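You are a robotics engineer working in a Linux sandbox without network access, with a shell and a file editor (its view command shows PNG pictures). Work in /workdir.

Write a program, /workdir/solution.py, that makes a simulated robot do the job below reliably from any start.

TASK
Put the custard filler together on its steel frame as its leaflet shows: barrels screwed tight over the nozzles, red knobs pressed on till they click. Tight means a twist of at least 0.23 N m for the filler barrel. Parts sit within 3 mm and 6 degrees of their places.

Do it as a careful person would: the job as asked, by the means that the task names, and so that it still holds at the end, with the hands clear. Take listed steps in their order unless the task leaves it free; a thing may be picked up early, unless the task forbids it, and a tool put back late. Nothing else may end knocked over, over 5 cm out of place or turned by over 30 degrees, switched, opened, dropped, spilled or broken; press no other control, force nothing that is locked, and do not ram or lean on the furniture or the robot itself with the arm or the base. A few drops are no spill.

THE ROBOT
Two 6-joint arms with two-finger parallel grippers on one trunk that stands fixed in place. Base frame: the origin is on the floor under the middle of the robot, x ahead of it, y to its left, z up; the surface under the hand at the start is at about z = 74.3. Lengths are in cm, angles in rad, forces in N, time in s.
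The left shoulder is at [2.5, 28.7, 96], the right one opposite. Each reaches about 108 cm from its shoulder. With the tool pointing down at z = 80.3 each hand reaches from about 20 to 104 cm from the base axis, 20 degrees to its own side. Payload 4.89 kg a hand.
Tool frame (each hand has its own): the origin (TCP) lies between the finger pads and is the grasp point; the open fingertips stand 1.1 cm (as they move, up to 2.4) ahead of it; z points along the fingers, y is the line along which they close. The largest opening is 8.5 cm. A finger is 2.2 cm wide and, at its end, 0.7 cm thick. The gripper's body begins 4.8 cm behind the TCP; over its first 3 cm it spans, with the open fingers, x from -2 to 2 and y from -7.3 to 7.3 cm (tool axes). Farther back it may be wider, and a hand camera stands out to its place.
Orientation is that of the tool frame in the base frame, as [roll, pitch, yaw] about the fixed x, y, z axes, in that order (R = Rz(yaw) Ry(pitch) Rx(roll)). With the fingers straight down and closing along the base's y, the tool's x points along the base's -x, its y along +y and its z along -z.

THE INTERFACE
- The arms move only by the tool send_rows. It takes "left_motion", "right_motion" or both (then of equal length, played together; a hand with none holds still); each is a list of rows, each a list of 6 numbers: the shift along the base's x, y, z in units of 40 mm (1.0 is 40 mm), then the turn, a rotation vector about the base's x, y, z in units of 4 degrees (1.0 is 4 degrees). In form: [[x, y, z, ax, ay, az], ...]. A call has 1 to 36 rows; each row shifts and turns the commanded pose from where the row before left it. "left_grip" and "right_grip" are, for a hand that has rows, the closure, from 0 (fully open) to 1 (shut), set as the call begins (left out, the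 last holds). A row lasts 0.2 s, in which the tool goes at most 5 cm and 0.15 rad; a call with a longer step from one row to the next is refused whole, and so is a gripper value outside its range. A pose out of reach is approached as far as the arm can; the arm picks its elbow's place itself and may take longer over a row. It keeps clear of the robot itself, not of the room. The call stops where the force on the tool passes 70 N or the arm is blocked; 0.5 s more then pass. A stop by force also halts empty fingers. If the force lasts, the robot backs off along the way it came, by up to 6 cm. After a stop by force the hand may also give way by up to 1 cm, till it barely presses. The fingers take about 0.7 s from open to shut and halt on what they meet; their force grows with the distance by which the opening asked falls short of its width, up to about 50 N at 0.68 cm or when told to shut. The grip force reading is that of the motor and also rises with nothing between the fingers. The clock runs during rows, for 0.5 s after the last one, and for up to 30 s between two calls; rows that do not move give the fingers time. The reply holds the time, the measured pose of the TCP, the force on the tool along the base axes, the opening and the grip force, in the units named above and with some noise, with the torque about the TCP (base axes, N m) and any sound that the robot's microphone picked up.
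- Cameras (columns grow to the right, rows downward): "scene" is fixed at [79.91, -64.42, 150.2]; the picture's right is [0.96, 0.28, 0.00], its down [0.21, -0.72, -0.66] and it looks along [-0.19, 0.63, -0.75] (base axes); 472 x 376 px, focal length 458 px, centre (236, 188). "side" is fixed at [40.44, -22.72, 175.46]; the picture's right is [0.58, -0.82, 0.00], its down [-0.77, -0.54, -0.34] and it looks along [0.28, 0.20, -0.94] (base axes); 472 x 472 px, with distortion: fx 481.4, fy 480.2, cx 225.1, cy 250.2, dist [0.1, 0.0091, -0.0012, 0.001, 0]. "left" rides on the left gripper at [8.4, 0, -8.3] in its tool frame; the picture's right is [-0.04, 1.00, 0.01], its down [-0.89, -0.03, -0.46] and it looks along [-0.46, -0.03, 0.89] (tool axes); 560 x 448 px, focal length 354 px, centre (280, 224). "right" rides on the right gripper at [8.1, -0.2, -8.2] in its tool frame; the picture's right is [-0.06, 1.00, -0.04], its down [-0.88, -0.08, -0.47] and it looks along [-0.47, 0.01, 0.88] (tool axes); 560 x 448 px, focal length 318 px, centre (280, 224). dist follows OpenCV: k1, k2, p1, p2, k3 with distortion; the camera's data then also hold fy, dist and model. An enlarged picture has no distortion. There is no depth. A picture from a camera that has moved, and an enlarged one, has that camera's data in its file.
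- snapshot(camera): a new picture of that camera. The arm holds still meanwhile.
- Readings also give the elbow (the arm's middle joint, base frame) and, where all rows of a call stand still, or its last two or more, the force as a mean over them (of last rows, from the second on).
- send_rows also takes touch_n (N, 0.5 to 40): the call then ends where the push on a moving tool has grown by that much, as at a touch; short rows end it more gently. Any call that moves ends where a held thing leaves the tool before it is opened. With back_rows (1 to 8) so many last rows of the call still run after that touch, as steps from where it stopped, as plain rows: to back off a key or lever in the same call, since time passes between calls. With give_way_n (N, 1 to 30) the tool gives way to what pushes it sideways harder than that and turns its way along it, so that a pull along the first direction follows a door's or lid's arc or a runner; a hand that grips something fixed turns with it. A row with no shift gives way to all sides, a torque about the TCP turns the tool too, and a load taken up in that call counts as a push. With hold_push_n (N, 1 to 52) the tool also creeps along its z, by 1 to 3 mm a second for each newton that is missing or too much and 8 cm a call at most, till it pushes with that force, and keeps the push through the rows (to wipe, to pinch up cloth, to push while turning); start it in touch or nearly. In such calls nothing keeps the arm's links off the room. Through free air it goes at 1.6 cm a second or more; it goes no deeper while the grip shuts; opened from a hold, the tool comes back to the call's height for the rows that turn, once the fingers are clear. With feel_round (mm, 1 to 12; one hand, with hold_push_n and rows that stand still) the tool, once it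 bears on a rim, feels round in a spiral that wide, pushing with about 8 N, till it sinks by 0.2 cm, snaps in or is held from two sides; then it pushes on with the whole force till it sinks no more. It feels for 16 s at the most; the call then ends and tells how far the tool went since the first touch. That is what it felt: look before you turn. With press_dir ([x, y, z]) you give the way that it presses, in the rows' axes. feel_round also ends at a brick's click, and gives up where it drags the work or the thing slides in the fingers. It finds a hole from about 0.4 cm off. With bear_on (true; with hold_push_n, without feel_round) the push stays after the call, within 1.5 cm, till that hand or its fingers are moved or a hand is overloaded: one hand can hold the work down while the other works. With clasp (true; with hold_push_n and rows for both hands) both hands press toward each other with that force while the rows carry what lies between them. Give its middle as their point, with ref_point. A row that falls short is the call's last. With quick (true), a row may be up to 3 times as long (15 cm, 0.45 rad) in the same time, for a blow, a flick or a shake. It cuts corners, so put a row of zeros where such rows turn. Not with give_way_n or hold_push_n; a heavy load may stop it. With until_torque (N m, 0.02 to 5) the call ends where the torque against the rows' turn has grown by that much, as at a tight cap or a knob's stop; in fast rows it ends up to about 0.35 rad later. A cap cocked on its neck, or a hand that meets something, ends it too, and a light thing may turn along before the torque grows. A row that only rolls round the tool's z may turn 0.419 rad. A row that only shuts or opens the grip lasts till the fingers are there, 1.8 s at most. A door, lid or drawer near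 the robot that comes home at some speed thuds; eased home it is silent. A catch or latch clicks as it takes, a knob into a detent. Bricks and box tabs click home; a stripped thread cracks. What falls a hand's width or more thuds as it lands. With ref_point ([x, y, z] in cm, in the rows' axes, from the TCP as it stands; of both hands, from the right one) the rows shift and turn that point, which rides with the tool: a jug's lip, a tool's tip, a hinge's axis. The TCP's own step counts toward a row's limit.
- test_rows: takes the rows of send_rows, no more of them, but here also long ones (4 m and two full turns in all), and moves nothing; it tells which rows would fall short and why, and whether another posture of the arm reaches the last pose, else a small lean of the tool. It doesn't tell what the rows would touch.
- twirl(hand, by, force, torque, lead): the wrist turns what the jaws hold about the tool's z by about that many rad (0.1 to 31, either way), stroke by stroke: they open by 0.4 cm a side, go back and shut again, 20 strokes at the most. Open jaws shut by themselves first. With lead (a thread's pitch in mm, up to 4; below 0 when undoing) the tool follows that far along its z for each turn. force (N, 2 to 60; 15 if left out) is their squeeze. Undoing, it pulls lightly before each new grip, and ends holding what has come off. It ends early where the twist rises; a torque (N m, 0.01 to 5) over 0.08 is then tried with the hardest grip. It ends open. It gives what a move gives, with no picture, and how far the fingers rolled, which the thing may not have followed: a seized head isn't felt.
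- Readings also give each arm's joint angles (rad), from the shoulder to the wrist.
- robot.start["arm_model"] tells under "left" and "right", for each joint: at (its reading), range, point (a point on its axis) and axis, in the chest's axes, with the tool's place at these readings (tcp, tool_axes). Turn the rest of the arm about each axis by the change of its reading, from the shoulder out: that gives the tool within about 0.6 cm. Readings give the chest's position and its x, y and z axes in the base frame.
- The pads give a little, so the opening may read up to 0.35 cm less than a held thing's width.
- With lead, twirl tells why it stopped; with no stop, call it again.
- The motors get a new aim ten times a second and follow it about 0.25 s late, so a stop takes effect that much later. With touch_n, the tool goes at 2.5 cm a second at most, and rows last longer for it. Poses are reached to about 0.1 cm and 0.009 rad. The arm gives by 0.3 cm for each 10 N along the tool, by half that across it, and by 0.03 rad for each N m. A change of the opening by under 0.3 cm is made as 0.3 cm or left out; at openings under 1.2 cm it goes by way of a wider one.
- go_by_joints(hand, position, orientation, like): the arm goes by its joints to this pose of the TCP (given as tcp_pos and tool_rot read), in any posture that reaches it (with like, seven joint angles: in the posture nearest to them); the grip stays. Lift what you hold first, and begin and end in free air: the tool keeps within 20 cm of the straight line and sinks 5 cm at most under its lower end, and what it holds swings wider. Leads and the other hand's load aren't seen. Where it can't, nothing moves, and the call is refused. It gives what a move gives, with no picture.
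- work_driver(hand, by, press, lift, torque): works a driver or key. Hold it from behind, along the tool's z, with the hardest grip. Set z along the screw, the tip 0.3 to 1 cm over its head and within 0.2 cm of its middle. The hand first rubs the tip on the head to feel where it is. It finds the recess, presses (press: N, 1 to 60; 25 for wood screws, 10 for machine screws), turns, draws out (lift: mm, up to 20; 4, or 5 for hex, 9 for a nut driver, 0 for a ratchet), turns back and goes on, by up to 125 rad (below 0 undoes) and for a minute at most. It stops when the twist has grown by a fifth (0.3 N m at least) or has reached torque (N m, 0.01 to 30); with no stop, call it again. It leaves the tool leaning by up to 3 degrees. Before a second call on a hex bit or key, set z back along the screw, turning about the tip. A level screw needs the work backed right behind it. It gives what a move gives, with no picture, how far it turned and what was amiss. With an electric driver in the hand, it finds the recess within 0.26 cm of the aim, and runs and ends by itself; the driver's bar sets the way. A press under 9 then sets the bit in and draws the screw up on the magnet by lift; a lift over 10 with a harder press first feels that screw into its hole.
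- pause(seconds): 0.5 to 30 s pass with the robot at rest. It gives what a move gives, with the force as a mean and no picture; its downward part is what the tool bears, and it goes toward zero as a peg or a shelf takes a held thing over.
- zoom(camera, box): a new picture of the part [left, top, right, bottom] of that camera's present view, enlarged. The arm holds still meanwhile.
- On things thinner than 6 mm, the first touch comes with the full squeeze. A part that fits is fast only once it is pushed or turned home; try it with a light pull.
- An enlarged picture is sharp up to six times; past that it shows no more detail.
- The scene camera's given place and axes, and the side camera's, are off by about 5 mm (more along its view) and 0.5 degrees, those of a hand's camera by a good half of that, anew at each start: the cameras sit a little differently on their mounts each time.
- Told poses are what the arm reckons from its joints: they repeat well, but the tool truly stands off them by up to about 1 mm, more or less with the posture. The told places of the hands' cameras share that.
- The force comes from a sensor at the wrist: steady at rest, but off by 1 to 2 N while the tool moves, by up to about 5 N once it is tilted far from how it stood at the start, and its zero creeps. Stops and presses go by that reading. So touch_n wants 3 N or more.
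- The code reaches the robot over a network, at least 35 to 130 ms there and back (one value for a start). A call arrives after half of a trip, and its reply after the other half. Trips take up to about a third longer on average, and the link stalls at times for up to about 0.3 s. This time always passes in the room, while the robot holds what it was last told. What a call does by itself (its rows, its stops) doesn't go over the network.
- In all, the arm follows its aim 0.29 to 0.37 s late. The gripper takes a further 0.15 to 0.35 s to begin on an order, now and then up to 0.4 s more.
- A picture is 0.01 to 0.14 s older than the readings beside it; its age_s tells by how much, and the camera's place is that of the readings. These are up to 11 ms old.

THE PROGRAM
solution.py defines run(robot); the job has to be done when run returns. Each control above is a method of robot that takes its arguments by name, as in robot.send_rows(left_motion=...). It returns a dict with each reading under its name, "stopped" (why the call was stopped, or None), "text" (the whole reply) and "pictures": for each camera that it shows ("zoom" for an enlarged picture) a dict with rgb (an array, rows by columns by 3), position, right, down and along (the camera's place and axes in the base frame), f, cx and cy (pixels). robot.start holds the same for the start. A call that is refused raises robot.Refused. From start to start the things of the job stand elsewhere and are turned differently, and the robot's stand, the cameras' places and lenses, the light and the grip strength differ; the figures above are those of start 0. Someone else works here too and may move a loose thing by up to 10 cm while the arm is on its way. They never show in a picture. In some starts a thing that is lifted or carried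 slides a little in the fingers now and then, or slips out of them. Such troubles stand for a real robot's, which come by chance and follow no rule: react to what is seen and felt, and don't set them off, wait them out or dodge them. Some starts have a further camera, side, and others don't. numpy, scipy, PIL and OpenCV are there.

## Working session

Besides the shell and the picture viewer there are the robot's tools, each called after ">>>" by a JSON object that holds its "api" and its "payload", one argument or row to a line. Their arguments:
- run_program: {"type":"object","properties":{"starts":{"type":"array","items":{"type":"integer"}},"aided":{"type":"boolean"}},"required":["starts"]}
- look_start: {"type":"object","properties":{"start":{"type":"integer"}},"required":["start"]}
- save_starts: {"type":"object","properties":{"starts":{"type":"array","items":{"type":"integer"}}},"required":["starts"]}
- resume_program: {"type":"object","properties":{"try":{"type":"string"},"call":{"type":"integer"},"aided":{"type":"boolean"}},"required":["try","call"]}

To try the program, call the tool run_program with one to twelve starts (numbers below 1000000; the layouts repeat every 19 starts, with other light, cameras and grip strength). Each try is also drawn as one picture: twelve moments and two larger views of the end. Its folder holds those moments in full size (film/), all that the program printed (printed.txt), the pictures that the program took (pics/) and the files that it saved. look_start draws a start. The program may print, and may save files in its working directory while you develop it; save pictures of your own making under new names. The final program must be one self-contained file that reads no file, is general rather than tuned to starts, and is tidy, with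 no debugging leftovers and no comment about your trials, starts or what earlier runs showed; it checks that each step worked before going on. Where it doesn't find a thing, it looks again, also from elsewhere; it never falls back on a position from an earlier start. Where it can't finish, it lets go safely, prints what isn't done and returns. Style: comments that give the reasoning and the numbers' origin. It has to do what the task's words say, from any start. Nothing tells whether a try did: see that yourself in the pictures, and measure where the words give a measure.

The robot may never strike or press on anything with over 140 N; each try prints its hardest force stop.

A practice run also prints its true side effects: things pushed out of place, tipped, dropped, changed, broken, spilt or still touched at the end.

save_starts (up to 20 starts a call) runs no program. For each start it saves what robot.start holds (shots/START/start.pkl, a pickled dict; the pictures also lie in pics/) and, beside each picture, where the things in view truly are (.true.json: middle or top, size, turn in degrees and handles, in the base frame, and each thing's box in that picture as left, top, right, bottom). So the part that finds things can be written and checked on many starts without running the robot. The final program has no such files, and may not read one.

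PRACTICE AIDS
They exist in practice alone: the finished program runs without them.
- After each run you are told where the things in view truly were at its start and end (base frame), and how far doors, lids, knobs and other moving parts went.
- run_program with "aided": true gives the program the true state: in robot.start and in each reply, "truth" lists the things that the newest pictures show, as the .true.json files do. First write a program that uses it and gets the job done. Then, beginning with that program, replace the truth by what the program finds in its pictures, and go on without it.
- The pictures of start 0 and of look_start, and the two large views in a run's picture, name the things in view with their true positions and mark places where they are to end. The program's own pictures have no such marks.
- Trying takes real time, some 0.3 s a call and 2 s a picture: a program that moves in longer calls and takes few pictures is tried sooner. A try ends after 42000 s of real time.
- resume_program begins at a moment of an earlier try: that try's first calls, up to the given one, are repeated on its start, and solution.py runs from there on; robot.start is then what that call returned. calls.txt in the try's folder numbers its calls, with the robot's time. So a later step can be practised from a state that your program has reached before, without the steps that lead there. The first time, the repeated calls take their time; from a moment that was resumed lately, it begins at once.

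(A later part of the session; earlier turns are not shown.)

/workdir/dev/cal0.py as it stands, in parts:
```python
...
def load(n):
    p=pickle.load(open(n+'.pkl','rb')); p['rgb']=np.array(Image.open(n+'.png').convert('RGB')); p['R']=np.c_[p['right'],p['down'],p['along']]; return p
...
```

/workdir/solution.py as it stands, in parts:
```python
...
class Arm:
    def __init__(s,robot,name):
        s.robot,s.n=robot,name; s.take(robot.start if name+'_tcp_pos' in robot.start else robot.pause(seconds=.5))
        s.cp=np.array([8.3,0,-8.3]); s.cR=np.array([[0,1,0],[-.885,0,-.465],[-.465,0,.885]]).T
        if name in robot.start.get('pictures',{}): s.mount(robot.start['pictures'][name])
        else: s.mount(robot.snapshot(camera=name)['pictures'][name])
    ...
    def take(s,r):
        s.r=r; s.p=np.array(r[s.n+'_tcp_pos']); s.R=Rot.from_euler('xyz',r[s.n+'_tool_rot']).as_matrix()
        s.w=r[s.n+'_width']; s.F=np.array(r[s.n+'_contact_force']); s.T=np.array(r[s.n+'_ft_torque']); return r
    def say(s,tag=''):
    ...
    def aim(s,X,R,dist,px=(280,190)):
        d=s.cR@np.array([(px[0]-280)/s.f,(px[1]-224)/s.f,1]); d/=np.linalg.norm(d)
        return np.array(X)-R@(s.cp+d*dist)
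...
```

```bash
cd /workdir; mkdir -p src; cat > src/10_shapes.py <<'E'
"""Puts the custard filler together: nozzles, barrels, pistons, push bar, knobs.

Every thing is known by its shape. The hands' cameras are first calibrated on the bolted
frame, then a survey maps what lies on the bench. Each part is fetched with a grasp that is
planned against that map, measured in the fingers, lowered into its place by feel and
checked in a picture. Lengths are in cm; poses are 4 x 4 matrices in the base frame.
"""
import itertools

import cv2
import numpy as np
from scipy.spatial.transform import Rotation

# ----------------------------------------------------------------------------------- poses

UP = np.array([0.0, 0.0, 1.0])
POINTING_DOWN = np.diag([-1.0, 1.0, -1.0, 1.0])


def shift(vector):
    """The pose, or stack of poses, that shifts by vector."""
    vector = np.asarray(vector, float)
    pose = np.tile(np.eye(4), vector.shape[:-1] + (1, 1))
    pose[..., :3, 3] = vector
    return pose


def turn(vector):
    """The pose, or stack of poses, that turns by a rotation vector."""
    vector = np.asarray(vector, float)
    pose = np.tile(np.eye(4), vector.shape[:-1] + (1, 1))
    matrices = Rotation.from_rotvec(vector.reshape(-1, 3)).as_matrix()
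    pose[..., :3, :3] = matrices.reshape(vector.shape[:-1] + (3, 3))
    return pose


def yawed(degrees):
    return turn(np.multiply.outer(np.radians(degrees), UP))


def pitched(degrees):
    return turn(np.multiply.outer(np.radians(degrees), [0.0, 1.0, 0.0]))


def carry(pose, points):
    """Points (n x 3) moved by a pose, or by each of a stack of poses."""
    return points @ np.swapaxes(pose[..., :3, :3], -1, -2) + pose[..., None, :3, 3]


def turn_between(start, end):
    """The rotation vector, in base axes, that turns one pose into another."""
    relative = end[..., :3, :3] @ np.swapaxes(start[..., :3, :3], -1, -2)
    return Rotation.from_matrix(relative).as_rotvec()


def length(vector):
    return np.linalg.norm(vector, axis=-1)


def unit(vector):
    return vector / np.maximum(length(vector), 1e-9)[..., None]


def degrees_between(a, b):
    return np.degrees(np.arccos(np.clip(np.sum(unit(a) * unit(b), -1), -1, 1)))


def spaced(start, end, step):
    """Evenly spread points between two ends, at most step apart, half a step in."""
    start, end = np.asarray(start, float), np.asarray(end, float)
    count = max(1, int(np.ceil(length(end - start) / step)))
    return start + np.outer((np.arange(count) + 0.5) / count, end - start)


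def grid(*axes):
    return np.array(list(itertools.product(*axes)), float)


# ---------------------------------------------------------------------------------- shapes

class Shape:
    """A rigid body made of boxes and of a turned profile that stands at each centre.

    profile: (height, radius) along the outside; rings: (height, radius) of circles that show
    as edges; boxes: (middle, size); marks: for each colour, points that show in it.
    """

    def __init__(self, profile=(), rings=(), boxes=(), centres=((0, 0),), marks=None):
        self.bands = [(a, b) for a, b in zip(profile, profile[1:]) if b[0] > a[0]]
        self.rings = rings
        self.boxes = [(np.array(mid, float), np.array(size) / 2) for mid, size in boxes]
        self.centres = np.array([(x, y, 0.0) for x, y in centres])
        self.marks = marks or {}
        self.skin = self._skin()
        self.middle = (self.skin.min(0) + self.skin.max(0)) / 2
        self.half = self.skin.max(0) - self.middle
        self._creases = {}

    def _skin(self):
        """Points on the surface, close enough together to test for collisions."""
        parts = []
        angles = np.radians(np.arange(0, 360, 22.5))
        for (low, high), centre in itertools.product(self.bands, self.centres):
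            for z, r in np.linspace(low, high, 2 + int(high[0] - low[0])):
                parts.append(centre + np.c_[r * np.cos(angles), r * np.sin(angles), 0 * angles + z])
        for mid, half in self.boxes:
            parts.append(mid + grid(*[np.linspace(-h, h, 2 + int(2 * h)) for h in half]))
        return np.vstack(parts)

    def distance(self, points):
        """From the surface to each point; below zero inside."""
        best = np.full(points.shape[:-1], np.inf)
        z = points[..., 2]
        for centre in self.centres if self.bands else ():
            r = np.hypot(points[..., 0] - centre[0], points[..., 1] - centre[1])
            for (z0, r0), (z1, r1) in self.bands:
                side = r - r0 - (r1 - r0) * np.clip((z - z0) / (z1 - z0), 0, 1)
                end = np.maximum(z0 - z, z - z1)
                corner = np.sqrt(side * side + end * end)
                best = np.minimum(best, np.where((side > 0) & (end > 0), corner,
                                                 np.maximum(side, end)))
        for mid, half in self.boxes:
            over = np.abs(points - mid) - half
            best = np.minimum(best, length(np.maximum(over, 0)) + np.minimum(over.max(-1), 0))
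        return best

    def creases(self, step):
        """Points on the rings and box edges, each followed by its direction (n x 6)."""
        if step not in self._creases:
            parts = []
            for (z, r), centre in itertools.product(self.rings, self.centres):
                a = np.linspace(0, 2 * np.pi, max(10, int(2 * np.pi * r / step)), endpoint=False)
                ring = centre + np.c_[r * np.cos(a), r * np.sin(a), 0 * a + z]
                parts.append(np.c_[ring, -np.sin(a), np.cos(a), 0 * a])
            for (mid, half), axis in itertools.product(self.boxes, range(3)):
                for signs in grid([0], (-1, 1), (-1, 1)):
                    along, edge = np.eye(3)[axis], mid + np.roll(signs, axis) * half
                    line = spaced(edge - along * half, edge + along * half, 2 * step)
                    parts.append(np.c_[line, np.tile(along, (len(line), 1))])
            self._creases[step] = np.vstack(parts)
        return self._creases[step]

    def outline(self, eye, step):
        """The edges that an eye sees, as points and directions."""
        parts = [self.creases(step)]
        for ((z0, r0), (z1, r1)), centre in itertools.product(self.bands, self.centres):
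            x, y, z = eye - centre
            # A cone's flank is seen edge-on where its normal is square to the line of sight.
            cosine = (r0 + (r1 - r0) * (z - z0) / (z1 - z0)) / max(np.hypot(x, y), 1e-6)
            for sign in (-1, 1) if abs(cosine) < 1 and z1 - z0 > step / 2 else ():
                angle = np.arctan2(y, x) + sign * np.arccos(cosine)
                out = np.array([np.cos(angle), np.sin(angle), 0])
                low, high = centre + r0 * out + z0 * UP, centre + r1 * out + z1 * UP
                line = spaced(low, high, step)
                parts.append(np.c_[line, np.tile(unit(high - low), (len(line), 1))])
        edges = np.vstack(parts)
        points, rays = edges[:, :3], unit(eye - edges[:, :3])
        reach = np.geomspace(0.12, 2 * length(self.half), 14)
        hidden = self.distance(points[:, None] + rays[:, None] * reach[:, None]).min(1) < -0.02
        shown = ~hidden & (np.abs(np.sum(rays * edges[:, 3:], 1)) < 0.985)
        return points[shown], edges[shown, 3:]


def circle(radius, heights):
    angles = np.radians(np.arange(0, 360, 45))
    return np.array([(radius * np.cos(a), radius * np.sin(a), z) for z in heights for a in angles])


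# Sizes are measured in close pictures of a kit whose seats are 7.04 apart. A kit's parts all
# scale alike, by some percent, and the frame gives that scale. Each origin is at the foot.
PITCH = 7.04
SHAPES = {
    "frame": Shape(
        profile=[(5.1, 1.42), (6.08, 1.42), (6.2, 1.3)], rings=[(6.13, 0.89), (6.2, 1.3)],
        boxes=[((0, 0, 4.8), (6.3, 23.3, 0.6))]
        + [((0, side * 11.35, 2.4), (6.3, 0.6, 4.2)) for side in (-1, 1)]
        + [((0, side * 10.52, 0.15), (9.4, 2.26, 0.3)) for side in (-1, 1)],
        centres=[(0, -PITCH), (0, 0), (0, PITCH)]),
    "nozzle": Shape(
        profile=[(0, 0.4), (2.0, 0.84), (3.72, 0.84), (3.72, 1.31), (4.4, 1.31), (4.5, 1.22)],
        rings=[(0, 0.4), (3.72, 1.31), (4.4, 1.31), (4.5, 1.22), (4.5, 0.69)],
        marks={"plain": circle(1.0, [4.4])}),
    "barrel": Shape(
        profile=[(0, 2.03), (0.1, 2.11), (2.02, 2.11), (2.02, 1.86), (7.3, 1.86)],
        rings=[(0, 1.58), (0.03, 2.06), (2.0, 2.08), (7.3, 1.86)],
        marks={"blue": circle(1.85, [0.5, 1.3]), "plain": circle(1.2, [6.0])}),
    "piston": Shape(
        profile=[(0, 1.36), (0.15, 1.51), (2.4, 1.51), (2.5, 1.42), (2.5, 0.66), (7.33, 0.66),
                 (7.33, 0.375), (9.1, 0.375), (9.3, 0.2)],
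        rings=[(0.5, 1.51), (0.72, 1.51), (1.75, 1.51), (1.97, 1.51), (2.42, 1.5), (2.5, 0.66),
               (7.33, 0.66), (9.1, 0.375)],
        marks={"plain": circle(1.0, [2.3])}),
    "knob": Shape(
        profile=[(0, 1.07), (0.08, 1.13), (1.4, 1.13), (1.72, 1.0), (1.9, 0.6), (2.0, 0.0)],
        rings=[(0.06, 1.12), (1.72, 1.0)],
        marks={"red": circle(0.75, [0.5, 1.4])}),
    "bar": Shape(
        boxes=[((0, 0, 0.56), (18.3, 2.63, 1.12))], rings=[(1.12, 0.44)],
        centres=[(-PITCH, 0), (0, 0), (PITCH, 0)],
        marks={"plain": grid((-8, -5, -2, 2, 5, 8), (-0.7, 0.7), [1.12])}),
    "rack": Shape(
        boxes=[((0, 0, 1.5), (16.9, 3.76, 3.0))],
        marks={"blue": grid((-7.6, -4, -1.5, 1.5, 4, 7.6), (-1.2, 1.2), [2.0])}),
    "rest": Shape(
        boxes=[((0, 0, 0.2), (9.4, 4.6, 0.4))]
        + [((side * 4.2, 0, 0.75), (1.0, 4.6, 1.5)) for side in (-1, 1)],
        marks={"blue": grid((-4, -1.5, 1.5, 4), (-1.8, 1.8), [0.4])}),
    "mould": Shape(
        profile=[(0, 2.6), (1.0, 2.9), (3.5, 2.9)], rings=[(3.4, 2.9), (3.5, 2.35)],
        marks={"plain": circle(2.6, [3.5])}),
    # The leaflet's board, from its lower edge up; it leans back on a stand.
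    "leaflet": Shape(boxes=[((0.1, 0, 14.7), (0.2, 40.5, 29.4))]),
}
LEAFLET_LEAN = 30

# The frame is bolted to the bench, so the bench's front edge and the two walls keep their
# distances from it. In the frame's axes: x away from the robot, y along the seats to the left.
BENCH_FRONT, BACK_WALL, SIDE_WALL = -40.5, 39.0, 46.0
# Right of this stands another job's kit, which the hands only pass at a height.
OTHER_JOB, OTHER_JOB_HEIGHT = -49.0, 27.0


class Thing:
    """A shape at a pose."""

    def __init__(self, kind, pose, scale):
        self.kind, self.pose, self.scale = kind, pose, scale
        self.shape = SHAPES[kind]
        self.seat = None

    def at(self, pose):
        return Thing(self.kind, pose, self.scale)

    def point(self, local):
        return self.pose[:3, 3] + np.asarray(local) * self.scale @ self.pose[:3, :3].T

    def local(self, points):
        return (points - self.pose[:3, 3]) @ self.pose[:3, :3] / self.scale

    @property
    def middle(self):
        return self.point(self.shape.middle)

    @property
    def axis(self):
        return self.pose[:3, 2]

    @property
    def tilt(self):
        return degrees_between(self.axis, UP)

    def distance(self, points, within):
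        """Distances to the surface, worked out only where they may be under `within`."""
        local = self.local(points)
        over = np.abs(local - self.shape.middle) - self.shape.half
        result = np.maximum(np.maximum(over[..., 0], over[..., 1]), over[..., 2]) * self.scale
        near = result < within
        if near.any():
            result[near] = self.shape.distance(local[near]) * self.scale
        return result

    def outline(self, eye, step):
        points, directions = self.shape.outline(self.local(eye), step)
        return self.point(points), directions @ self.pose[:3, :3].T


class World:
    """The map: the frame, the room around it, and the things seen on the bench."""

    def __init__(self):
        self.frame = None
        self.things = []
        # Until the survey is done, anything up to a standing piston's height may be anywhere.
        self.unknown_height = 11.0

    @property
    def bench(self):
        return self.frame.pose[2, 3]

    def spot(self, x, y, z=0.0):
        return carry(self.frame.pose, np.array([[x, y, z]], float))[0]

    def on_bench(self, points):
        """Base points in the frame's axes."""
        return (points - self.frame.pose[:3, 3]) @ self.frame.pose[:3, :3]

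    def loose(self, kind):
        return [thing for thing in self.things if thing.kind == kind and thing.seat is None]

    def solids(self, but=()):
        return [thing for thing in [self.frame] + self.things if thing and thing not in but]

    def room(self, centres, radii, solids, within=1.5):
        """The free space round each ball; values over `within` are only lower bounds."""
        if self.frame is None:
            return np.full(centres.shape[:-1], within)
        x, y, z = np.moveaxis(self.on_bench(centres), -1, 0)
        # The walls get 1 cm more, since their distance is known no better than that.
        free = np.minimum(np.minimum(BACK_WALL - x, SIDE_WALL - y) - 1.0, z - self.unknown_height)
        free = np.minimum(free, np.maximum(y - OTHER_JOB, z - OTHER_JOB_HEIGHT))
        flat, margin = centres.reshape(-1, 3), np.max(radii) + within
        low, high = flat.min(0), flat.max(0)
        for thing in solids:
            middle, size = thing.middle, length(thing.shape.half) * thing.scale
            if length(middle - np.clip(middle, low, high)) < size + margin:
                free = np.minimum(free, thing.distance(centres, radii + within))
        return free - radii
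E
cat > src/20_arm.py <<'E'


# ------------------------------------------------------------------------------------ arms

class Setback(Exception):
    """A step went wrong in a way that a new look and another try may mend."""


class Slipped(Setback):
    """The held part has left the fingers."""


# Link lengths as robot.start["arm_model"] gives them. The left arm mirrors the right one.
ARM_FOOT = np.array([6.0, -42.0, 96.0])
UPPER_ARM, FOREARM, WRIST_ASIDE, WRIST_AHEAD, HAND_LENGTH = 42.5, 39.2, 13.4, 10.0, 24.2
# The joints' ranges, narrowed to keep off a stretched or folded elbow and a straight wrist.
JOINT_LOW = np.array([-1.5, -1.3, 0.22, -0.9, 0.35, -2.9])
JOINT_HIGH = np.array([1.6, 1.8, 2.55, 4.5, 2.8, 2.9])
WIDEST = 8.5


def fingertip(width):
    """How far the fingertips stand ahead of the TCP; the linkage swings them out as it shuts."""
    return np.interp(width, [0, 2.0, 3.5, 5.5, 7.0, WIDEST], [2.4, 2.42, 2.34, 2.05, 1.67, 1.1])


def hand_balls(width):
    """The hand at an opening as balls (x, y, z, radius) in tool axes, traced from pictures."""
    inner, tip = width / 2, fingertip(width)

    def chain(xs, start, end, radius):
        count = 2 + int(length(np.subtract(end, start)) / (1.4 * radius))
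        return [(x, side * y, z, radius) for y, z in np.linspace(start, end, count)
                for x in xs for side in (-1, 1)]

    knuckle = (inner + 2.55, tip - 4.9)
    balls = chain((-0.85, -0.3, 0.3, 0.85), (inner + 0.35, tip - 0.25), (inner + 0.35, tip - 3.5), 0.35)
    balls += chain((-0.5, 0.5), (inner + 0.8, tip - 1.1), (inner + 0.8, tip - 3.6), 0.52)
    balls += chain((-0.7, 0.7), (inner + 0.75, tip - 4.35), knuckle, 0.75)
    balls += chain((-0.9, 0.9), knuckle, (5.7 + 0.09 * width, -6.2 - 0.28 * width), 0.9)
    balls += chain((-1.2, 1.2), (inner + 0.75, tip - 4.5), (1.4, -7.0), 0.8)
    balls += chain([0], (0.8, -6.8), (2.3, -8.4), 2.1)
    balls += [(0, 0, z, 4.2) for z in (-13, -16, -19, -22, -25.5)]
    balls += [(-4.2, y, z, 1.7) for y in (-1.3, 1.3) for z in (-9.3, -11)]
    balls += [(5, 0, -11.6, 1.1), (6.5, 0, -10.9, 1.1), (8.2, 0, -9.9, 2.4)]
    return np.array(balls)


class Arm:
    """One arm: its kinematics, its readings and its moves."""

    def __init__(self, robot, name, world):
        self.robot, self.name, self.world = robot, name, world
        self.mirror = np.diag([1.0, -1.0 if name == "left" else 1.0, 1.0, 1.0])
        self.other = None
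        self.held = None  # the part in the fingers, with its pose in tool axes
        self.offset = np.zeros(3)  # from this arm's told positions to the map's
        self.camera_fix = np.eye(4)  # from the camera's told pose to its true one
        self.read(robot.start)
        self.aim = self.told
        picture = robot.start["pictures"][name]
        self.mount = np.linalg.inv(self.told) @ camera_pose(picture)
        self.focal = picture["f"]
        self.picture_size = np.array(picture["rgb"].shape[1::-1], float)

    def read(self, reply):
        def mine(key):
            return np.array(reply[f"{self.name}_{key}"], float)

        self.told = shift(mine("tcp_pos"))
        self.told[:3, :3] = Rotation.from_euler("xyz", mine("tool_rot")).as_matrix()
        self.joints = np.delete(mine("joint angles"), 2)  # the third reading is no real joint
        self.width = float(mine("width"))
        self.force, self.torque = mine("contact_force"), mine("ft_torque")
        return reply

    @property
    def pose(self):
        return shift(self.offset) @ self.told

    @property
    def camera(self):
        """The camera's true pose in tool axes."""
        return self.mount @ self.camera_fix

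    def solve(self, poses):
        """Joint angles for tool poses, elbow up, and whether each lies within the ranges."""
        poses = self.mirror @ poses @ self.mirror
        across, along = poses[..., :3, 0], poses[..., :3, 2]
        wrist = poses[..., :3, 3] - HAND_LENGTH * along - ARM_FOOT
        aside = WRIST_ASIDE / np.maximum(length(wrist[..., :2]), WRIST_ASIDE)
        pan = np.arctan2(wrist[..., 1], wrist[..., 0]) - np.arcsin(aside)
        out = np.stack([np.cos(pan), np.sin(pan), 0 * pan], -1)
        slope = np.arctan2(-np.sum(along * out, -1), -along[..., 2])
        ahead = np.sum(wrist * out, -1) - WRIST_AHEAD * np.cos(slope)
        above = wrist[..., 2] + WRIST_AHEAD * np.sin(slope)
        cosine = (ahead ** 2 + above ** 2 - UPPER_ARM ** 2 - FOREARM ** 2) / (2 * UPPER_ARM * FOREARM)
        elbow = np.arccos(np.clip(cosine, -1, 1))
        lift = np.arctan2(ahead, above) - np.arctan2(FOREARM * np.sin(elbow),
                                                     UPPER_ARM + FOREARM * np.cos(elbow))
        swing = np.arccos(np.clip(np.sum(along * np.cross(UP, out), -1), -1, 1))
        back = np.sin(slope)[..., None] * UP - np.cos(slope)[..., None] * out
        roll = np.arctan2(np.sum(across * np.cross(along, back), -1), np.sum(across * back, -1))
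        joints = np.stack([pan, lift, elbow, lift + elbow - slope, swing, roll], -1)
        return joints, np.all((joints > JOINT_LOW) & (joints < JOINT_HIGH), -1)

    def forward(self, joints):
        """For rows of joint angles: the tool's poses, and the links as balls."""
        pan, lift, elbow, bend, swing, roll = np.atleast_2d(joints).T[:, :, None]
        out = np.hstack([np.cos(pan), np.sin(pan), 0 * pan])
        side, slope = np.cross(UP, out), lift + elbow - bend
        knee = ARM_FOOT + UPPER_ARM * (np.sin(lift) * out + np.cos(lift) * UP)
        first = knee + FOREARM * (np.sin(lift + elbow) * out + np.cos(lift + elbow) * UP)
        second = first + WRIST_ASIDE * side
        back = np.sin(slope) * UP - np.cos(slope) * out
        along = np.cos(swing) * side - np.sin(swing) * (np.sin(slope) * out + np.cos(slope) * UP)
        across = np.cos(roll) * back + np.sin(roll) * np.cross(along, back)
        poses = shift(second - WRIST_AHEAD * back + HAND_LENGTH * along)
        poses[:, :3, :3] = np.stack([across, np.cross(along, across), along], -1)
        links = [(ARM_FOOT + 13.8 * side, knee + 13.8 * side, 7, 6.5), (knee, knee + 7 * side, 2, 6.5),
                 (knee, first, 9, 4.8), (first - 1.5 * side, second, 4, 4.8),
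                 (second + 1.5 * back, second - 5 * back, 2, 4.8)]
        balls = [np.c_[(a + t * (b - a)) @ self.mirror[:3, :3], 0 * pan + radius]
                 for a, b, count, radius in links for t in np.linspace(0, 1, count)]
        return self.mirror @ poses @ self.mirror, np.stack(balls, 1)

    def link_room(self, joints):
        """The least free space between the links and the room, the robot's stand or the other arm."""
        poses, links = self.forward(joints)
        body = hand_balls(WIDEST)
        body = np.vstack([body[body[:, 3] > 2], [(0, 0, -3, 7.5)]])
        hand = carry(poses, body[:, :3])
        other_pose, other = self.other.forward(self.other.joints)
        other = np.vstack([other[0], np.c_[carry(other_pose[0], body[:, :3]), body[:, 3]]])
        centres, radii = np.hstack([links[..., :3], hand]), np.r_[links[0, :, 3], body[:, 3]]
        to_other = length(centres[:, :, None] - other[:, :3]) - other[:, 3] - radii[:, None] - 2
        # The stand: a slab up to x = 20 and z = 80 that bears a mast between the arms.
        to_stand = np.minimum(np.maximum(centres[..., 0] - 20, centres[..., 2] - 80),
                              length(centres[..., :2] - [-3, 0]) - 8) - radii
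        to_self = (length(hand[:, :, None] - links[:, None, :18, :3])
                   - links[0, :18, 3] - body[:, 3:])
        to_room = self.world.room(links[..., :3], links[0, :, 3], self.world.solids(), 3.0) - 0.7
        return np.min([to_other.min((1, 2)), to_stand.min(1), to_self.min((1, 2)),
                       to_room.min(1)], 0)

    def hand_room(self, poses, width, solids, held=None):
        """The least free space round the hand, and what it holds, at each pose."""
        balls = hand_balls(width)
        if held:
            skin = held.point(held.shape.skin)
            balls = np.vstack([balls, np.c_[skin, np.zeros(len(skin))]])
        return self.world.room(carry(poses, balls[:, :3]), balls[:, 3], solids).min(-1)

    def rows_through(self, poses):
        """Rows, in the interface's units of 4 cm and 4 degrees, from the last aim through poses."""
        poses = np.concatenate([self.aim[None], shift(-self.offset) @ poses])
        return np.c_[np.diff(poses[:, :3, 3], axis=0),
                     np.degrees(turn_between(poses[:-1], poses[1:]))] / 4

    def can_follow(self, poses):
        """Asks the robot, which knows its own body best."""
        keep = np.unique(np.linspace(0, len(poses) - 1, 36).round().astype(int))
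        rows = self.rows_through(poses[keep]).tolist()
        try:
            return "short" not in self.robot.test_rows(**{f"{self.name}_motion": rows})["text"]
        except self.robot.Refused:
            return False

    def note(self, reply):
        """Takes a reply's readings, for both arms, and notices a lost part."""
        self.read(reply)
        self.other.read(reply)
        if self.held and self.width < self.held_width - 0.4:
            raise Slipped(f"the {self.held.kind} slipped out")
        return reply

    def send(self, poses, rest=0, **options):
        """Moves through poses, one a row, and stands for `rest` rows more."""
        poses = np.concatenate([poses] + [poses[-1:]] * rest)
        for part in np.array_split(poses, int(np.ceil(len(poses) / 36))):
            options[f"{self.name}_motion"] = self.rows_through(part).tolist()
            reply = self.read(self.robot.send_rows(**options))
            short = "out of reach" in reply["text"]
            self.aim = self.told if reply["stopped"] or short else shift(-self.offset) @ part[-1]
            self.note(reply)
            if short or (reply["stopped"] and "touch_n" not in options):
                raise Setback(f"the {self.name} arm stopped: {reply['stopped'] or 'out of reach'}")
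            if reply["stopped"]:
                break
        return reply

    def line(self, goal, step=2.0, rest=0, **options):
        """Moves the tool straight to a pose, by `step` cm a row."""
        return self.send(between(shift(self.offset) @ self.aim, goal, step), rest, **options)

    def set_opening(self, width):
        grip = {f"{self.name}_grip": float(np.clip(1 - width / WIDEST, 0, 1))}
        return self.send((shift(self.offset) @ self.aim)[None], **grip)

    def routes(self, goal):
        """Ways through joint space to the goal's angles, the lowest and shortest first."""
        start = self.joints
        # Tipping the shoulder back lifts the hand; the wrist's counter-turn keeps its attitude.
        raised = np.array([0, -1.0, 0, -1.0, 0, 0])
        drawn_in = np.array([0.25, -1.0, 1.0, 0, 0, 0])
        yield [start, goal]
        for lift in (0.04, 0.08, 0.13, 0.19, 0.26, 0.35):
            yield [start, (start + goal) / 2 + lift * raised, goal]
            yield [start, start + lift * raised, goal]
            yield [start, goal + lift * raised, goal]
            yield [start, start + lift * raised, goal + lift * raised, goal]
            yield [start, start + lift * drawn_in, goal + lift * drawn_in, goal]
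        draw = np.random.default_rng(0)
        for _ in range(60):
            via = (start + goal) / 2 + 0.3 * raised + draw.normal(0, 0.3, 6)
            yield [start, start + draw.uniform(0, 0.15) * raised, via,
                   goal + draw.uniform(0, 0.15) * raised, goal]

    def pace(self, corners):
        """Joint angles, one set a row, along a route; it starts and ends gently."""
        fine = np.vstack([np.linspace(a, b, 40) for a, b in zip(corners, corners[1:])])
        poses = self.forward(fine)[0]
        # A row may go 5 cm and 0.15 rad; a loaded hand is given more time.
        effort = np.maximum(length(np.diff(poses[:, :3, 3], axis=0)) / (3.2 if self.held else 4.4),
                            length(turn_between(poses[:-1], poses[1:])) / 0.13)
        done = np.r_[0, np.cumsum(effort + 1e-9)]
        steps = np.r_[0.3, 0.6, np.ones(max(0, int(np.ceil(done[-1] - 1.8)))), 0.6, 0.3]
        marks = np.cumsum(steps) / steps.sum() * done[-1]
        return np.stack([np.interp(marks, done, column) for column in fine.T], 1)

    def go(self, goal, rest=0):
        """Takes the tool to a pose by a way that keeps 1.2 cm clear of everything on the map."""
        def room(joints):
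            poses = self.forward(joints)[0]
            return np.minimum(self.hand_room(poses, self.width, self.world.solids(), self.held),
                              self.link_room(joints))

        target = self.solve(goal)[0]
        needed = min(1.2, room(np.array([self.joints, target])).min() - 0.1)
        low, high = np.minimum(JOINT_LOW, self.joints), np.maximum(JOINT_HIGH, self.joints)
        for corners in self.routes(target):
            joints = self.pace(corners)
            halves = (np.vstack([self.joints, joints[:-1]]) + joints) / 2
            if np.any((joints < low - 0.02) | (joints > high + 0.02)):
                continue
            if room(joints).min() < needed or room(halves).min() < needed:
                continue
            poses = self.forward(joints)[0]
            if self.can_follow(poses):
                return self.send(poses, rest)
        raise Setback(f"no free way for the {self.name} arm")

    def park(self):
        """Draws the arm up and in, out of the other's way and off the wall."""
        parked = self.mirror @ shift([26, -26, 136]) @ POINTING_DOWN @ self.mirror
        if length(self.pose[:3, 3] - parked[:3, 3]) > 2:
            self.go(parked)

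    def look_at(self, target, distance, ray=-UP, heading=None):
        """Brings the camera to see a point from as near that distance and ray as it can."""
        self.other.park()
        # The point is aimed 13 degrees above the picture's middle, where no finger hides it.
        sight = self.camera @ turn([np.radians(13), 0, 0])
        slants = [(0, 0)] + list(itertools.product((8, 16, 24, 32, 42, 52), range(0, 360, 30)))
        slant, bearing, spin, farther = np.array([
            s + rest for s in slants
            for rest in itertools.product(range(-180, 180, 20), (1.0, 1.2, 1.45, 1.8))]).T
        sights = (shift(target) @ yawed(bearing) @ pitched(slant) @ yawed(spin - bearing)
                  @ POINTING_DOWN @ shift(np.outer(-distance * farther, UP)))
        poses = sights @ np.linalg.inv(sight)
        joints, reached = self.solve(poses)
        cost = degrees_between(sights[:, :3, 2], np.asarray(ray)) + 50 * (farther - 1)
        if heading is None:
            cost += 6 * np.abs(joints - self.joints).max(1)
        else:
            cost += 0.3 * degrees_between(poses[:, :3, 1], yawed(heading)[:3, 1])
        order = [i for i in np.argsort(cost) if reached[i]]
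        for start in range(0, len(order), 40):
            batch = np.array(order[start:start + 40])
            room = np.minimum(self.hand_room(poses[batch], self.width, self.world.solids(), self.held),
                              self.link_room(joints[batch]))
            for i in batch[room > 1.4][:2]:
                try:
                    return self.go(poses[i], rest=3)
                except Slipped:
                    raise
                except Setback:
                    continue
        raise Setback(f"the {self.name} camera can't get a view")

    def view(self, target=None, span=None):
        """A picture, enlarged so that it is `span` cm high at the target if one is given."""
        if target is None:
            return View(self.robot.snapshot(camera=self.name)["pictures"][self.name], self)
        x, y, depth = carry(np.linalg.inv(self.pose @ self.camera), np.array([target]))[0]
        size = self.picture_size
        half = size / 2 * np.clip(self.focal * span / max(depth, 1) / size[1], 1 / 6, 1)
        middle = np.clip(size / 2 + self.focal * np.array([x, y]) / max(depth, 1), half, size - half)
        box = [int(v) for v in np.r_[middle - half, middle + half]]
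        return View(self.robot.zoom(camera=self.name, box=box)["pictures"]["zoom"], self)


def between(start, end, step):
    """Poses along the straight way after start up to end, at most step cm and 0.1 rad apart."""
    way, twist = end[:3, 3] - start[:3, 3], turn_between(start, end)
    count = max(1, int(np.ceil(max(length(way) / step, length(twist) / 0.1))))
    share = np.arange(1, count + 1)[:, None] / count
    poses = turn(share * twist) @ start
    poses[:, :3, 3] = start[:3, 3] + share * way
    return poses
E
cat > src/30_vision.py <<'E'


# ---------------------------------------------------------------------------------- vision

def camera_pose(picture):
    pose = shift(picture["position"])
    pose[:3, :3] = Rotation.from_matrix(
        np.c_[picture["right"], picture["down"], picture["along"]]).as_matrix()
    return pose


def sample(image, pixels):
    """The image at pixel places (n x m x 2); a pixel's middle lies at a half."""
    where = np.asarray(pixels - 0.5, np.float32)
    return cv2.remap(image, where[..., 0], where[..., 1], cv2.INTER_LINEAR,
                     borderMode=cv2.BORDER_REPLICATE)


class View:
    """A hand camera's picture, with what is needed to compare it with shapes."""

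    def __init__(self, picture, arm):
        self.arm, self.told, self.width = arm, camera_pose(picture), arm.width
        self.focal, self.centre = picture["f"], np.array([picture["cx"], picture["cy"]])
        self.rgb = np.asarray(picture["rgb"])
        self.size = np.array(self.rgb.shape[1::-1])
        # Logarithms make an edge's strength independent of exposure and colour cast.
        self.logs = np.log(cv2.GaussianBlur(self.rgb.astype(np.float32), (0, 0), 0.9) + 20)

    @property
    def pose(self):
        return shift(self.arm.offset) @ self.told @ self.arm.camera_fix

    @property
    def eye(self):
        return self.pose[:3, 3]

    def local(self, points):
        pose = self.pose
        return (points - pose[:3, 3]) @ pose[:3, :3]

    def project(self, points):
        local = self.local(points)
        return self.centre + self.focal * local[..., :2] / np.maximum(local[..., 2:], 0.5)


def find_frame(view, around, top):
    """The frame's rough pose from its three bores, dark discs in a row at about that height."""
    cell = 0.15
    axis = np.arange(-32, 32, cell)
    plane = np.stack(np.broadcast_arrays(around[0] + axis[:, None], around[1] + axis, top), -1)
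    light = sample(view.logs.max(2), view.project(plane))
    dx, dy = np.mgrid[-10:11, -10:11] * cell
    radius, angle = np.hypot(dx, dy), np.arctan2(dy, dx)
    bore = (radius > 0.45) & (radius < 0.75)  # wider than the push bar's holes
    rims = [(radius > 1.0) & (radius < 1.35) & (np.cos(angle - k * np.pi / 3) > 0.85) for k in range(6)]
    discs = np.min([cv2.filter2D(light, -1, rim / rim.sum() - bore / bore.sum()) for rim in rims], 0)
    discs = np.maximum(discs, 0)
    best, frame = 0.2, None  # a bore is at least a fifth darker than its rim
    # The robot faces the bench, so the row runs roughly across its view.
    for yaw, scale in itertools.product(np.arange(-35, 35, 1.0), np.arange(0.92, 1.13, 0.02)):
        step = yawed(yaw)[:2, 1] * PITCH * scale / cell
        ends = [cv2.warpAffine(discs, np.float32([[1, 0, k * step[1]], [0, 1, k * step[0]]]),
                               discs.shape) for k in (-1, 1)]
        _, score, _, (column, row) = cv2.minMaxLoc(discs * ends[0] * ends[1])
        if np.cbrt(score) > best:
            best = np.cbrt(score)
            frame = Thing("frame", shift(plane[row, column] - 6.2 * scale * UP) @ yawed(yaw), scale)
    return frame
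E
cat > dev/hook.py <<'E'


# ---- development hook (not part of the final program)
import pickle as _pk, time as _time, traceback as _tb
np.set_printoptions(precision=2, suppress=True, linewidth=200)
_VIEWS = []; _TAG = ['']; _LAST = {}
_vinit = View.__init__
def _vnew(self, picture, arm):
    _vinit(self, picture, arm)
    self.n = _LAST.get('n')
    w = arm.world
    _VIEWS.append(dict(n=self.n, tag=_TAG[0], who=[f.name for f in _tb.extract_stack()[-6:-2]], hand=arm.name, width=arm.width, mount=arm.mount, fix=arm.camera_fix.copy(), offset=arm.offset.copy(),
        pic={k: v for k, v in picture.items() if k != 'rgb'}, truth=_LAST.get('truth'), held=arm.held and (arm.held.kind, arm.held.pose.copy()),
        frame=w.frame and (w.frame.pose.copy(), w.frame.scale), things=[(t.kind, t.pose.copy(), t.scale, t.seat) for t in w.things]))
View.__init__ = _vnew
class _Spy:
    def __init__(s, robot):
        s._r = robot; s.start = robot.start; s.Refused = robot.Refused; s.log = open('trace.txt', 'w'); s.n = 0; s.t = {}
    def __getattr__(s, name):
        def call(**k):
            t = _time.time(); s.n += 1
            try: r = getattr(s._r, name)(**k)
            except s.Refused as e:
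                s.log.write(f'{s.n} {name} REFUSED {e}\n'); raise
            s.t[name] = s.t.get(name, 0) + _time.time() - t
            _LAST.update(n=s.n, truth=r.get('truth'))
            hand = k.get('hand') or k.get('camera') or ('left' if 'left_motion' in k else 'right')
            extra = [l for l in r['text'].split('\n') if not l.startswith(('left_', 'right_', 'chest', 'time_s')) and 'joints allow' not in l]
            args = {a: (len(v) if 'motion' in a else round(v, 2) if isinstance(v, float) else v) for a, v in k.items()}
            state = ' '.join(str(r.get(x, '')) for x in ['time_s'] + [hand + '_' + x for x in ('tcp_pos', 'width', 'grasp_force', 'contact_force', 'ft_torque')])
            who = '/'.join(f.name for f in _tb.extract_stack()[-5:-1] if f.name not in ('send', '_vnew'))
            s.log.write(f'{s.n} {who} {name} {args} {state} {extra}\n'); s.log.flush()
            return r
        return call
_run = run
def run(robot):
    spy = _Spy(robot); t = _time.time()
    try: _run(spy)
    finally:
        _pk.dump(_VIEWS, open('views.pkl', 'wb'))
        print('real', round(_time.time() - t), 'cpu', round(_time.process_time()), {k: round(v) for k, v in spy.t.items()}, 'views', len(_VIEWS))
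        print(' ' * 2000)
E
cat > dev/e5.py <<'E'

def run(robot):
    world = World()
    left, right = Arm(robot, 'left', world), Arm(robot, 'right', world)
    left.other, right.other = right, left
    for a in (left, right): print(a.joints, a.solve(a.pose), a.forward(a.joints)[0][0][:3, 3], a.pose[:3, 3])
    around = np.array([72, (left.pose[1, 3] + right.pose[1, 3]) / 2 + 3, 80.5])
    right.park()
    left.look_at(around, 55, unit(np.array([.45, 0, -1])), 0)
    world.frame = find_frame(left.view(around, 48), around, 80.5)
    print(world.frame.pose[:3, 3], world.frame.scale)
    world.things = [Thing('leaflet', world.frame.pose @ shift([15, -2, 0]) @ pitched(30), 1.25)]
    yaw = np.degrees(np.arctan2(world.frame.pose[1, 0], world.frame.pose[0, 0]))
    top = world.spot(0, 0, 6.2)
    for arm, ys in ((left, (38, 19, 0)), (right, (-19, -38))):
        for heading, (x, y), dist in ((0, (.1, 0), 36), (0, (.7, .3), 26), (60, (0, .6), 25), (130, (-.3, .1), 26), (-60, (.3, -.6), 25), (-130, (.1, -.1), 26)):
            _TAG[0] = 'cal'
            try: arm.look_at(top, dist, world.frame.pose[:3, :3] @ [x, y, -1], yaw + heading)
            except Setback as e: print(e); continue
            arm.view(top, 21)
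        for k, y in enumerate(ys):
            for x in (-17, 10)[::1 if k % 2 else -1]:
                _TAG[0] = 'survey'
                try: arm.look_at(world.spot(x, y), 46, -UP, yaw)
                except Setback as e: print(e); continue
                arm.view(world.spot(x, y), 42)
E
cat > dev/build.sh <<'E'
#!/bin/bash
# build.sh [extra files]: development build with hook
cd /workdir; cat src/*.py "$@" dev/hook.py > solution.py; python3 -c "import solution"
E
chmod +x dev/build.sh; dev/build.sh dev/e5.py; python3 - <<'E'
from solution import *
import pickle
class R: start=pickle.load(open('shots/0/start.pkl','rb'))
w=World(); L=Arm(R,'left',w); Rr=Arm(R,'right',w); L.other=Rr; Rr.other=L
for a in(L,Rr): print(a.joints,a.solve(a.pose),a.forward(a.joints)[0][0],a.pose[:3,3])
w.frame=Thing('frame',shift([73.456,-5.358,74.35])@yawed(-14),1)
for p,r in(([56.99,30.34,108.61],[-.17,-.62,-14]),([61.68,21.96,95.75],[-5.68,19.25,34.29]),([63.64,10.98,89.95],[32.6,-16.7,121.67])):
    q,ok=L.solve(shift(p)@turn(np.radians(r))@POINTING_DOWN); l=L.forward(q)[1][0]; print(ok,L.link_room(q),(w.on_bench(l[:,:3])[:,1]+l[:,3]))
E
```

```text
[0.26 0.37 1.49 1.85 1.57 0.26] (array([0.26, 0.37, 1.49, 1.85, 1.57, 0.26]), np.True_) [[ -1.     0.     0.    63.51]
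 [ -0.     1.    -0.    13.03]
 [ -0.    -0.    -1.   100.56]
 [  0.     0.     0.     1.  ]] [ 63.51  13.05 100.47]
[-0.1   0.13  1.56  1.7   1.57 -0.1 ] (array([-0.1 ,  0.13,  1.56,  1.7 ,  1.57, -0.1 ]), np.True_) [[ -1.     0.     0.    61.54]
 [  0.     1.     0.   -34.01]
 [ -0.     0.    -1.   109.09]
 [  0.     0.     0.     1.  ]] [ 61.55 -34.01 109.07]
True [-2.74] [22.87 22.94 23.01 23.08 23.15 23.22 23.29 36.55 29.83 34.85 36.19 37.54 38.88 40.22 41.57 42.91 44.25 45.6  47.04 42.27 37.49 32.72 32.31 34.11]
True [-2.78] [22.64 23.22 23.8  24.38 24.97 25.55 26.13 39.62 32.78 37.92 38.88 39.84 40.81 41.77 42.73 43.69 44.65 45.61 47.08 42.22 37.36 32.51 32.21 33.51]
True [3.45] [22.47 21.79 21.1  20.41 19.72 19.03 18.35 32.01 25.08 30.31 29.64 28.97 28.31 27.64 26.97 26.31 25.64 24.97 26.46 21.54 16.63 11.71 11.9  11.07]
```

```bash
cd /workdir && ls -la . src dev runs | head -100
```

```text
.:
total 76
drwxr-xr-x  8 agent agent  4096 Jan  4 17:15 .
drwxr-xr-x 22 root  root   4096 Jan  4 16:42 ..
drwxr-xr-x  2 agent agent  4096 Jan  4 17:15 dev
drwxr-xr-x  2 agent agent  4096 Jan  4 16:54 pics
drwxr-xr-x  8 agent agent  4096 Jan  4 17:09 runs
drwxr-xr-x 22 agent agent  4096 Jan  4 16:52 shots
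-rw-r--r--  1 agent agent 37109 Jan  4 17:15 solution.py
drwxr-xr-x  2 agent agent  4096 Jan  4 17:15 src
drwxr-xr-x  3 agent agent  4096 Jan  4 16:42 start0

dev:
total 84
drwxr-xr-x 2 agent agent 4096 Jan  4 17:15 .
drwxr-xr-x 8 agent agent 4096 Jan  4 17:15 ..
-rw-r--r-- 1 agent agent 3503 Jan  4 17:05 base.py
-rwxr-xr-x 1 agent agent  153 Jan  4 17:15 build.sh
-rw-r--r-- 1 agent agent 2486 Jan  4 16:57 cal0.py
-rw-r--r-- 1 agent agent  244 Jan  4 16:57 cal0_left.pkl
-rw-r--r-- 1 agent agent  244 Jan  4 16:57 cal0_right.pkl
-rw-r--r-- 1 agent agent 1616 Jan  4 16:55 e1.py
-rw-r--r-- 1 agent agent 1809 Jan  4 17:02 e2.py
-rw-r--r-- 1 agent agent 1429 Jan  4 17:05 e3.py
-rw-r--r-- 1 agent agent 1292 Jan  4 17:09 e4.py
-rw-r--r-- 1 agent agent 1471 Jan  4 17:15 e5.py
-rw-r--r-- 1 agent agent 1702 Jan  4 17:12 frames.pkl
-rw-r--r-- 1 agent agent 2436 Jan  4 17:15 hook.py
-rw-r--r-- 1 agent agent  629 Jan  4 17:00 kin.py
-rwxr-xr-x 1 agent agent  148 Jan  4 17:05 log.sh
-rw-r--r-- 1 agent agent  330 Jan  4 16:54 mont.py
-rw-r--r-- 1 agent agent 1700 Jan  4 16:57 ortho.py
-rw-r--r-- 1 agent agent 3239 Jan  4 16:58 prof.py
-rw-r--r-- 1 agent agent 2486 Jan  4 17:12 room.py
-rw-r--r-- 1 agent agent  830 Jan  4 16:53 truth.py

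runs:
total 32
drwxr-xr-x 8 agent agent 4096 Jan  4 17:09 .
drwxr-xr-x 8 agent agent 4096 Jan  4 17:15 ..
drwxr-xr-x 4 agent agent 4096 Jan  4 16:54 002_start0
drwxr-xr-x 4 agent agent 4096 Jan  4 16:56 003_start0
drwxr-xr-x 4 agent agent 4096 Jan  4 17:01 004_start0
drwxr-xr-x 4 agent agent 4096 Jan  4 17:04 005_start0
drwxr-xr-x 4 agent agent 4096 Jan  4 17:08 006_start0
drwxr-xr-x 4 agent agent 4096 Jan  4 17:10 007_start0

src:
total 48
drwxr-xr-x 2 agent agent  4096 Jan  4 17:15 .
drwxr-xr-x 8 agent agent  4096 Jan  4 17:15 ..
-rw-r--r-- 1 agent agent 13517 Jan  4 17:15 10_shapes.py
-rw-r--r-- 1 agent agent 16596 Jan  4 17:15 20_arm.py
-rw-r--r-- 1 agent agent  3089 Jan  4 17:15 30_vision.py
```

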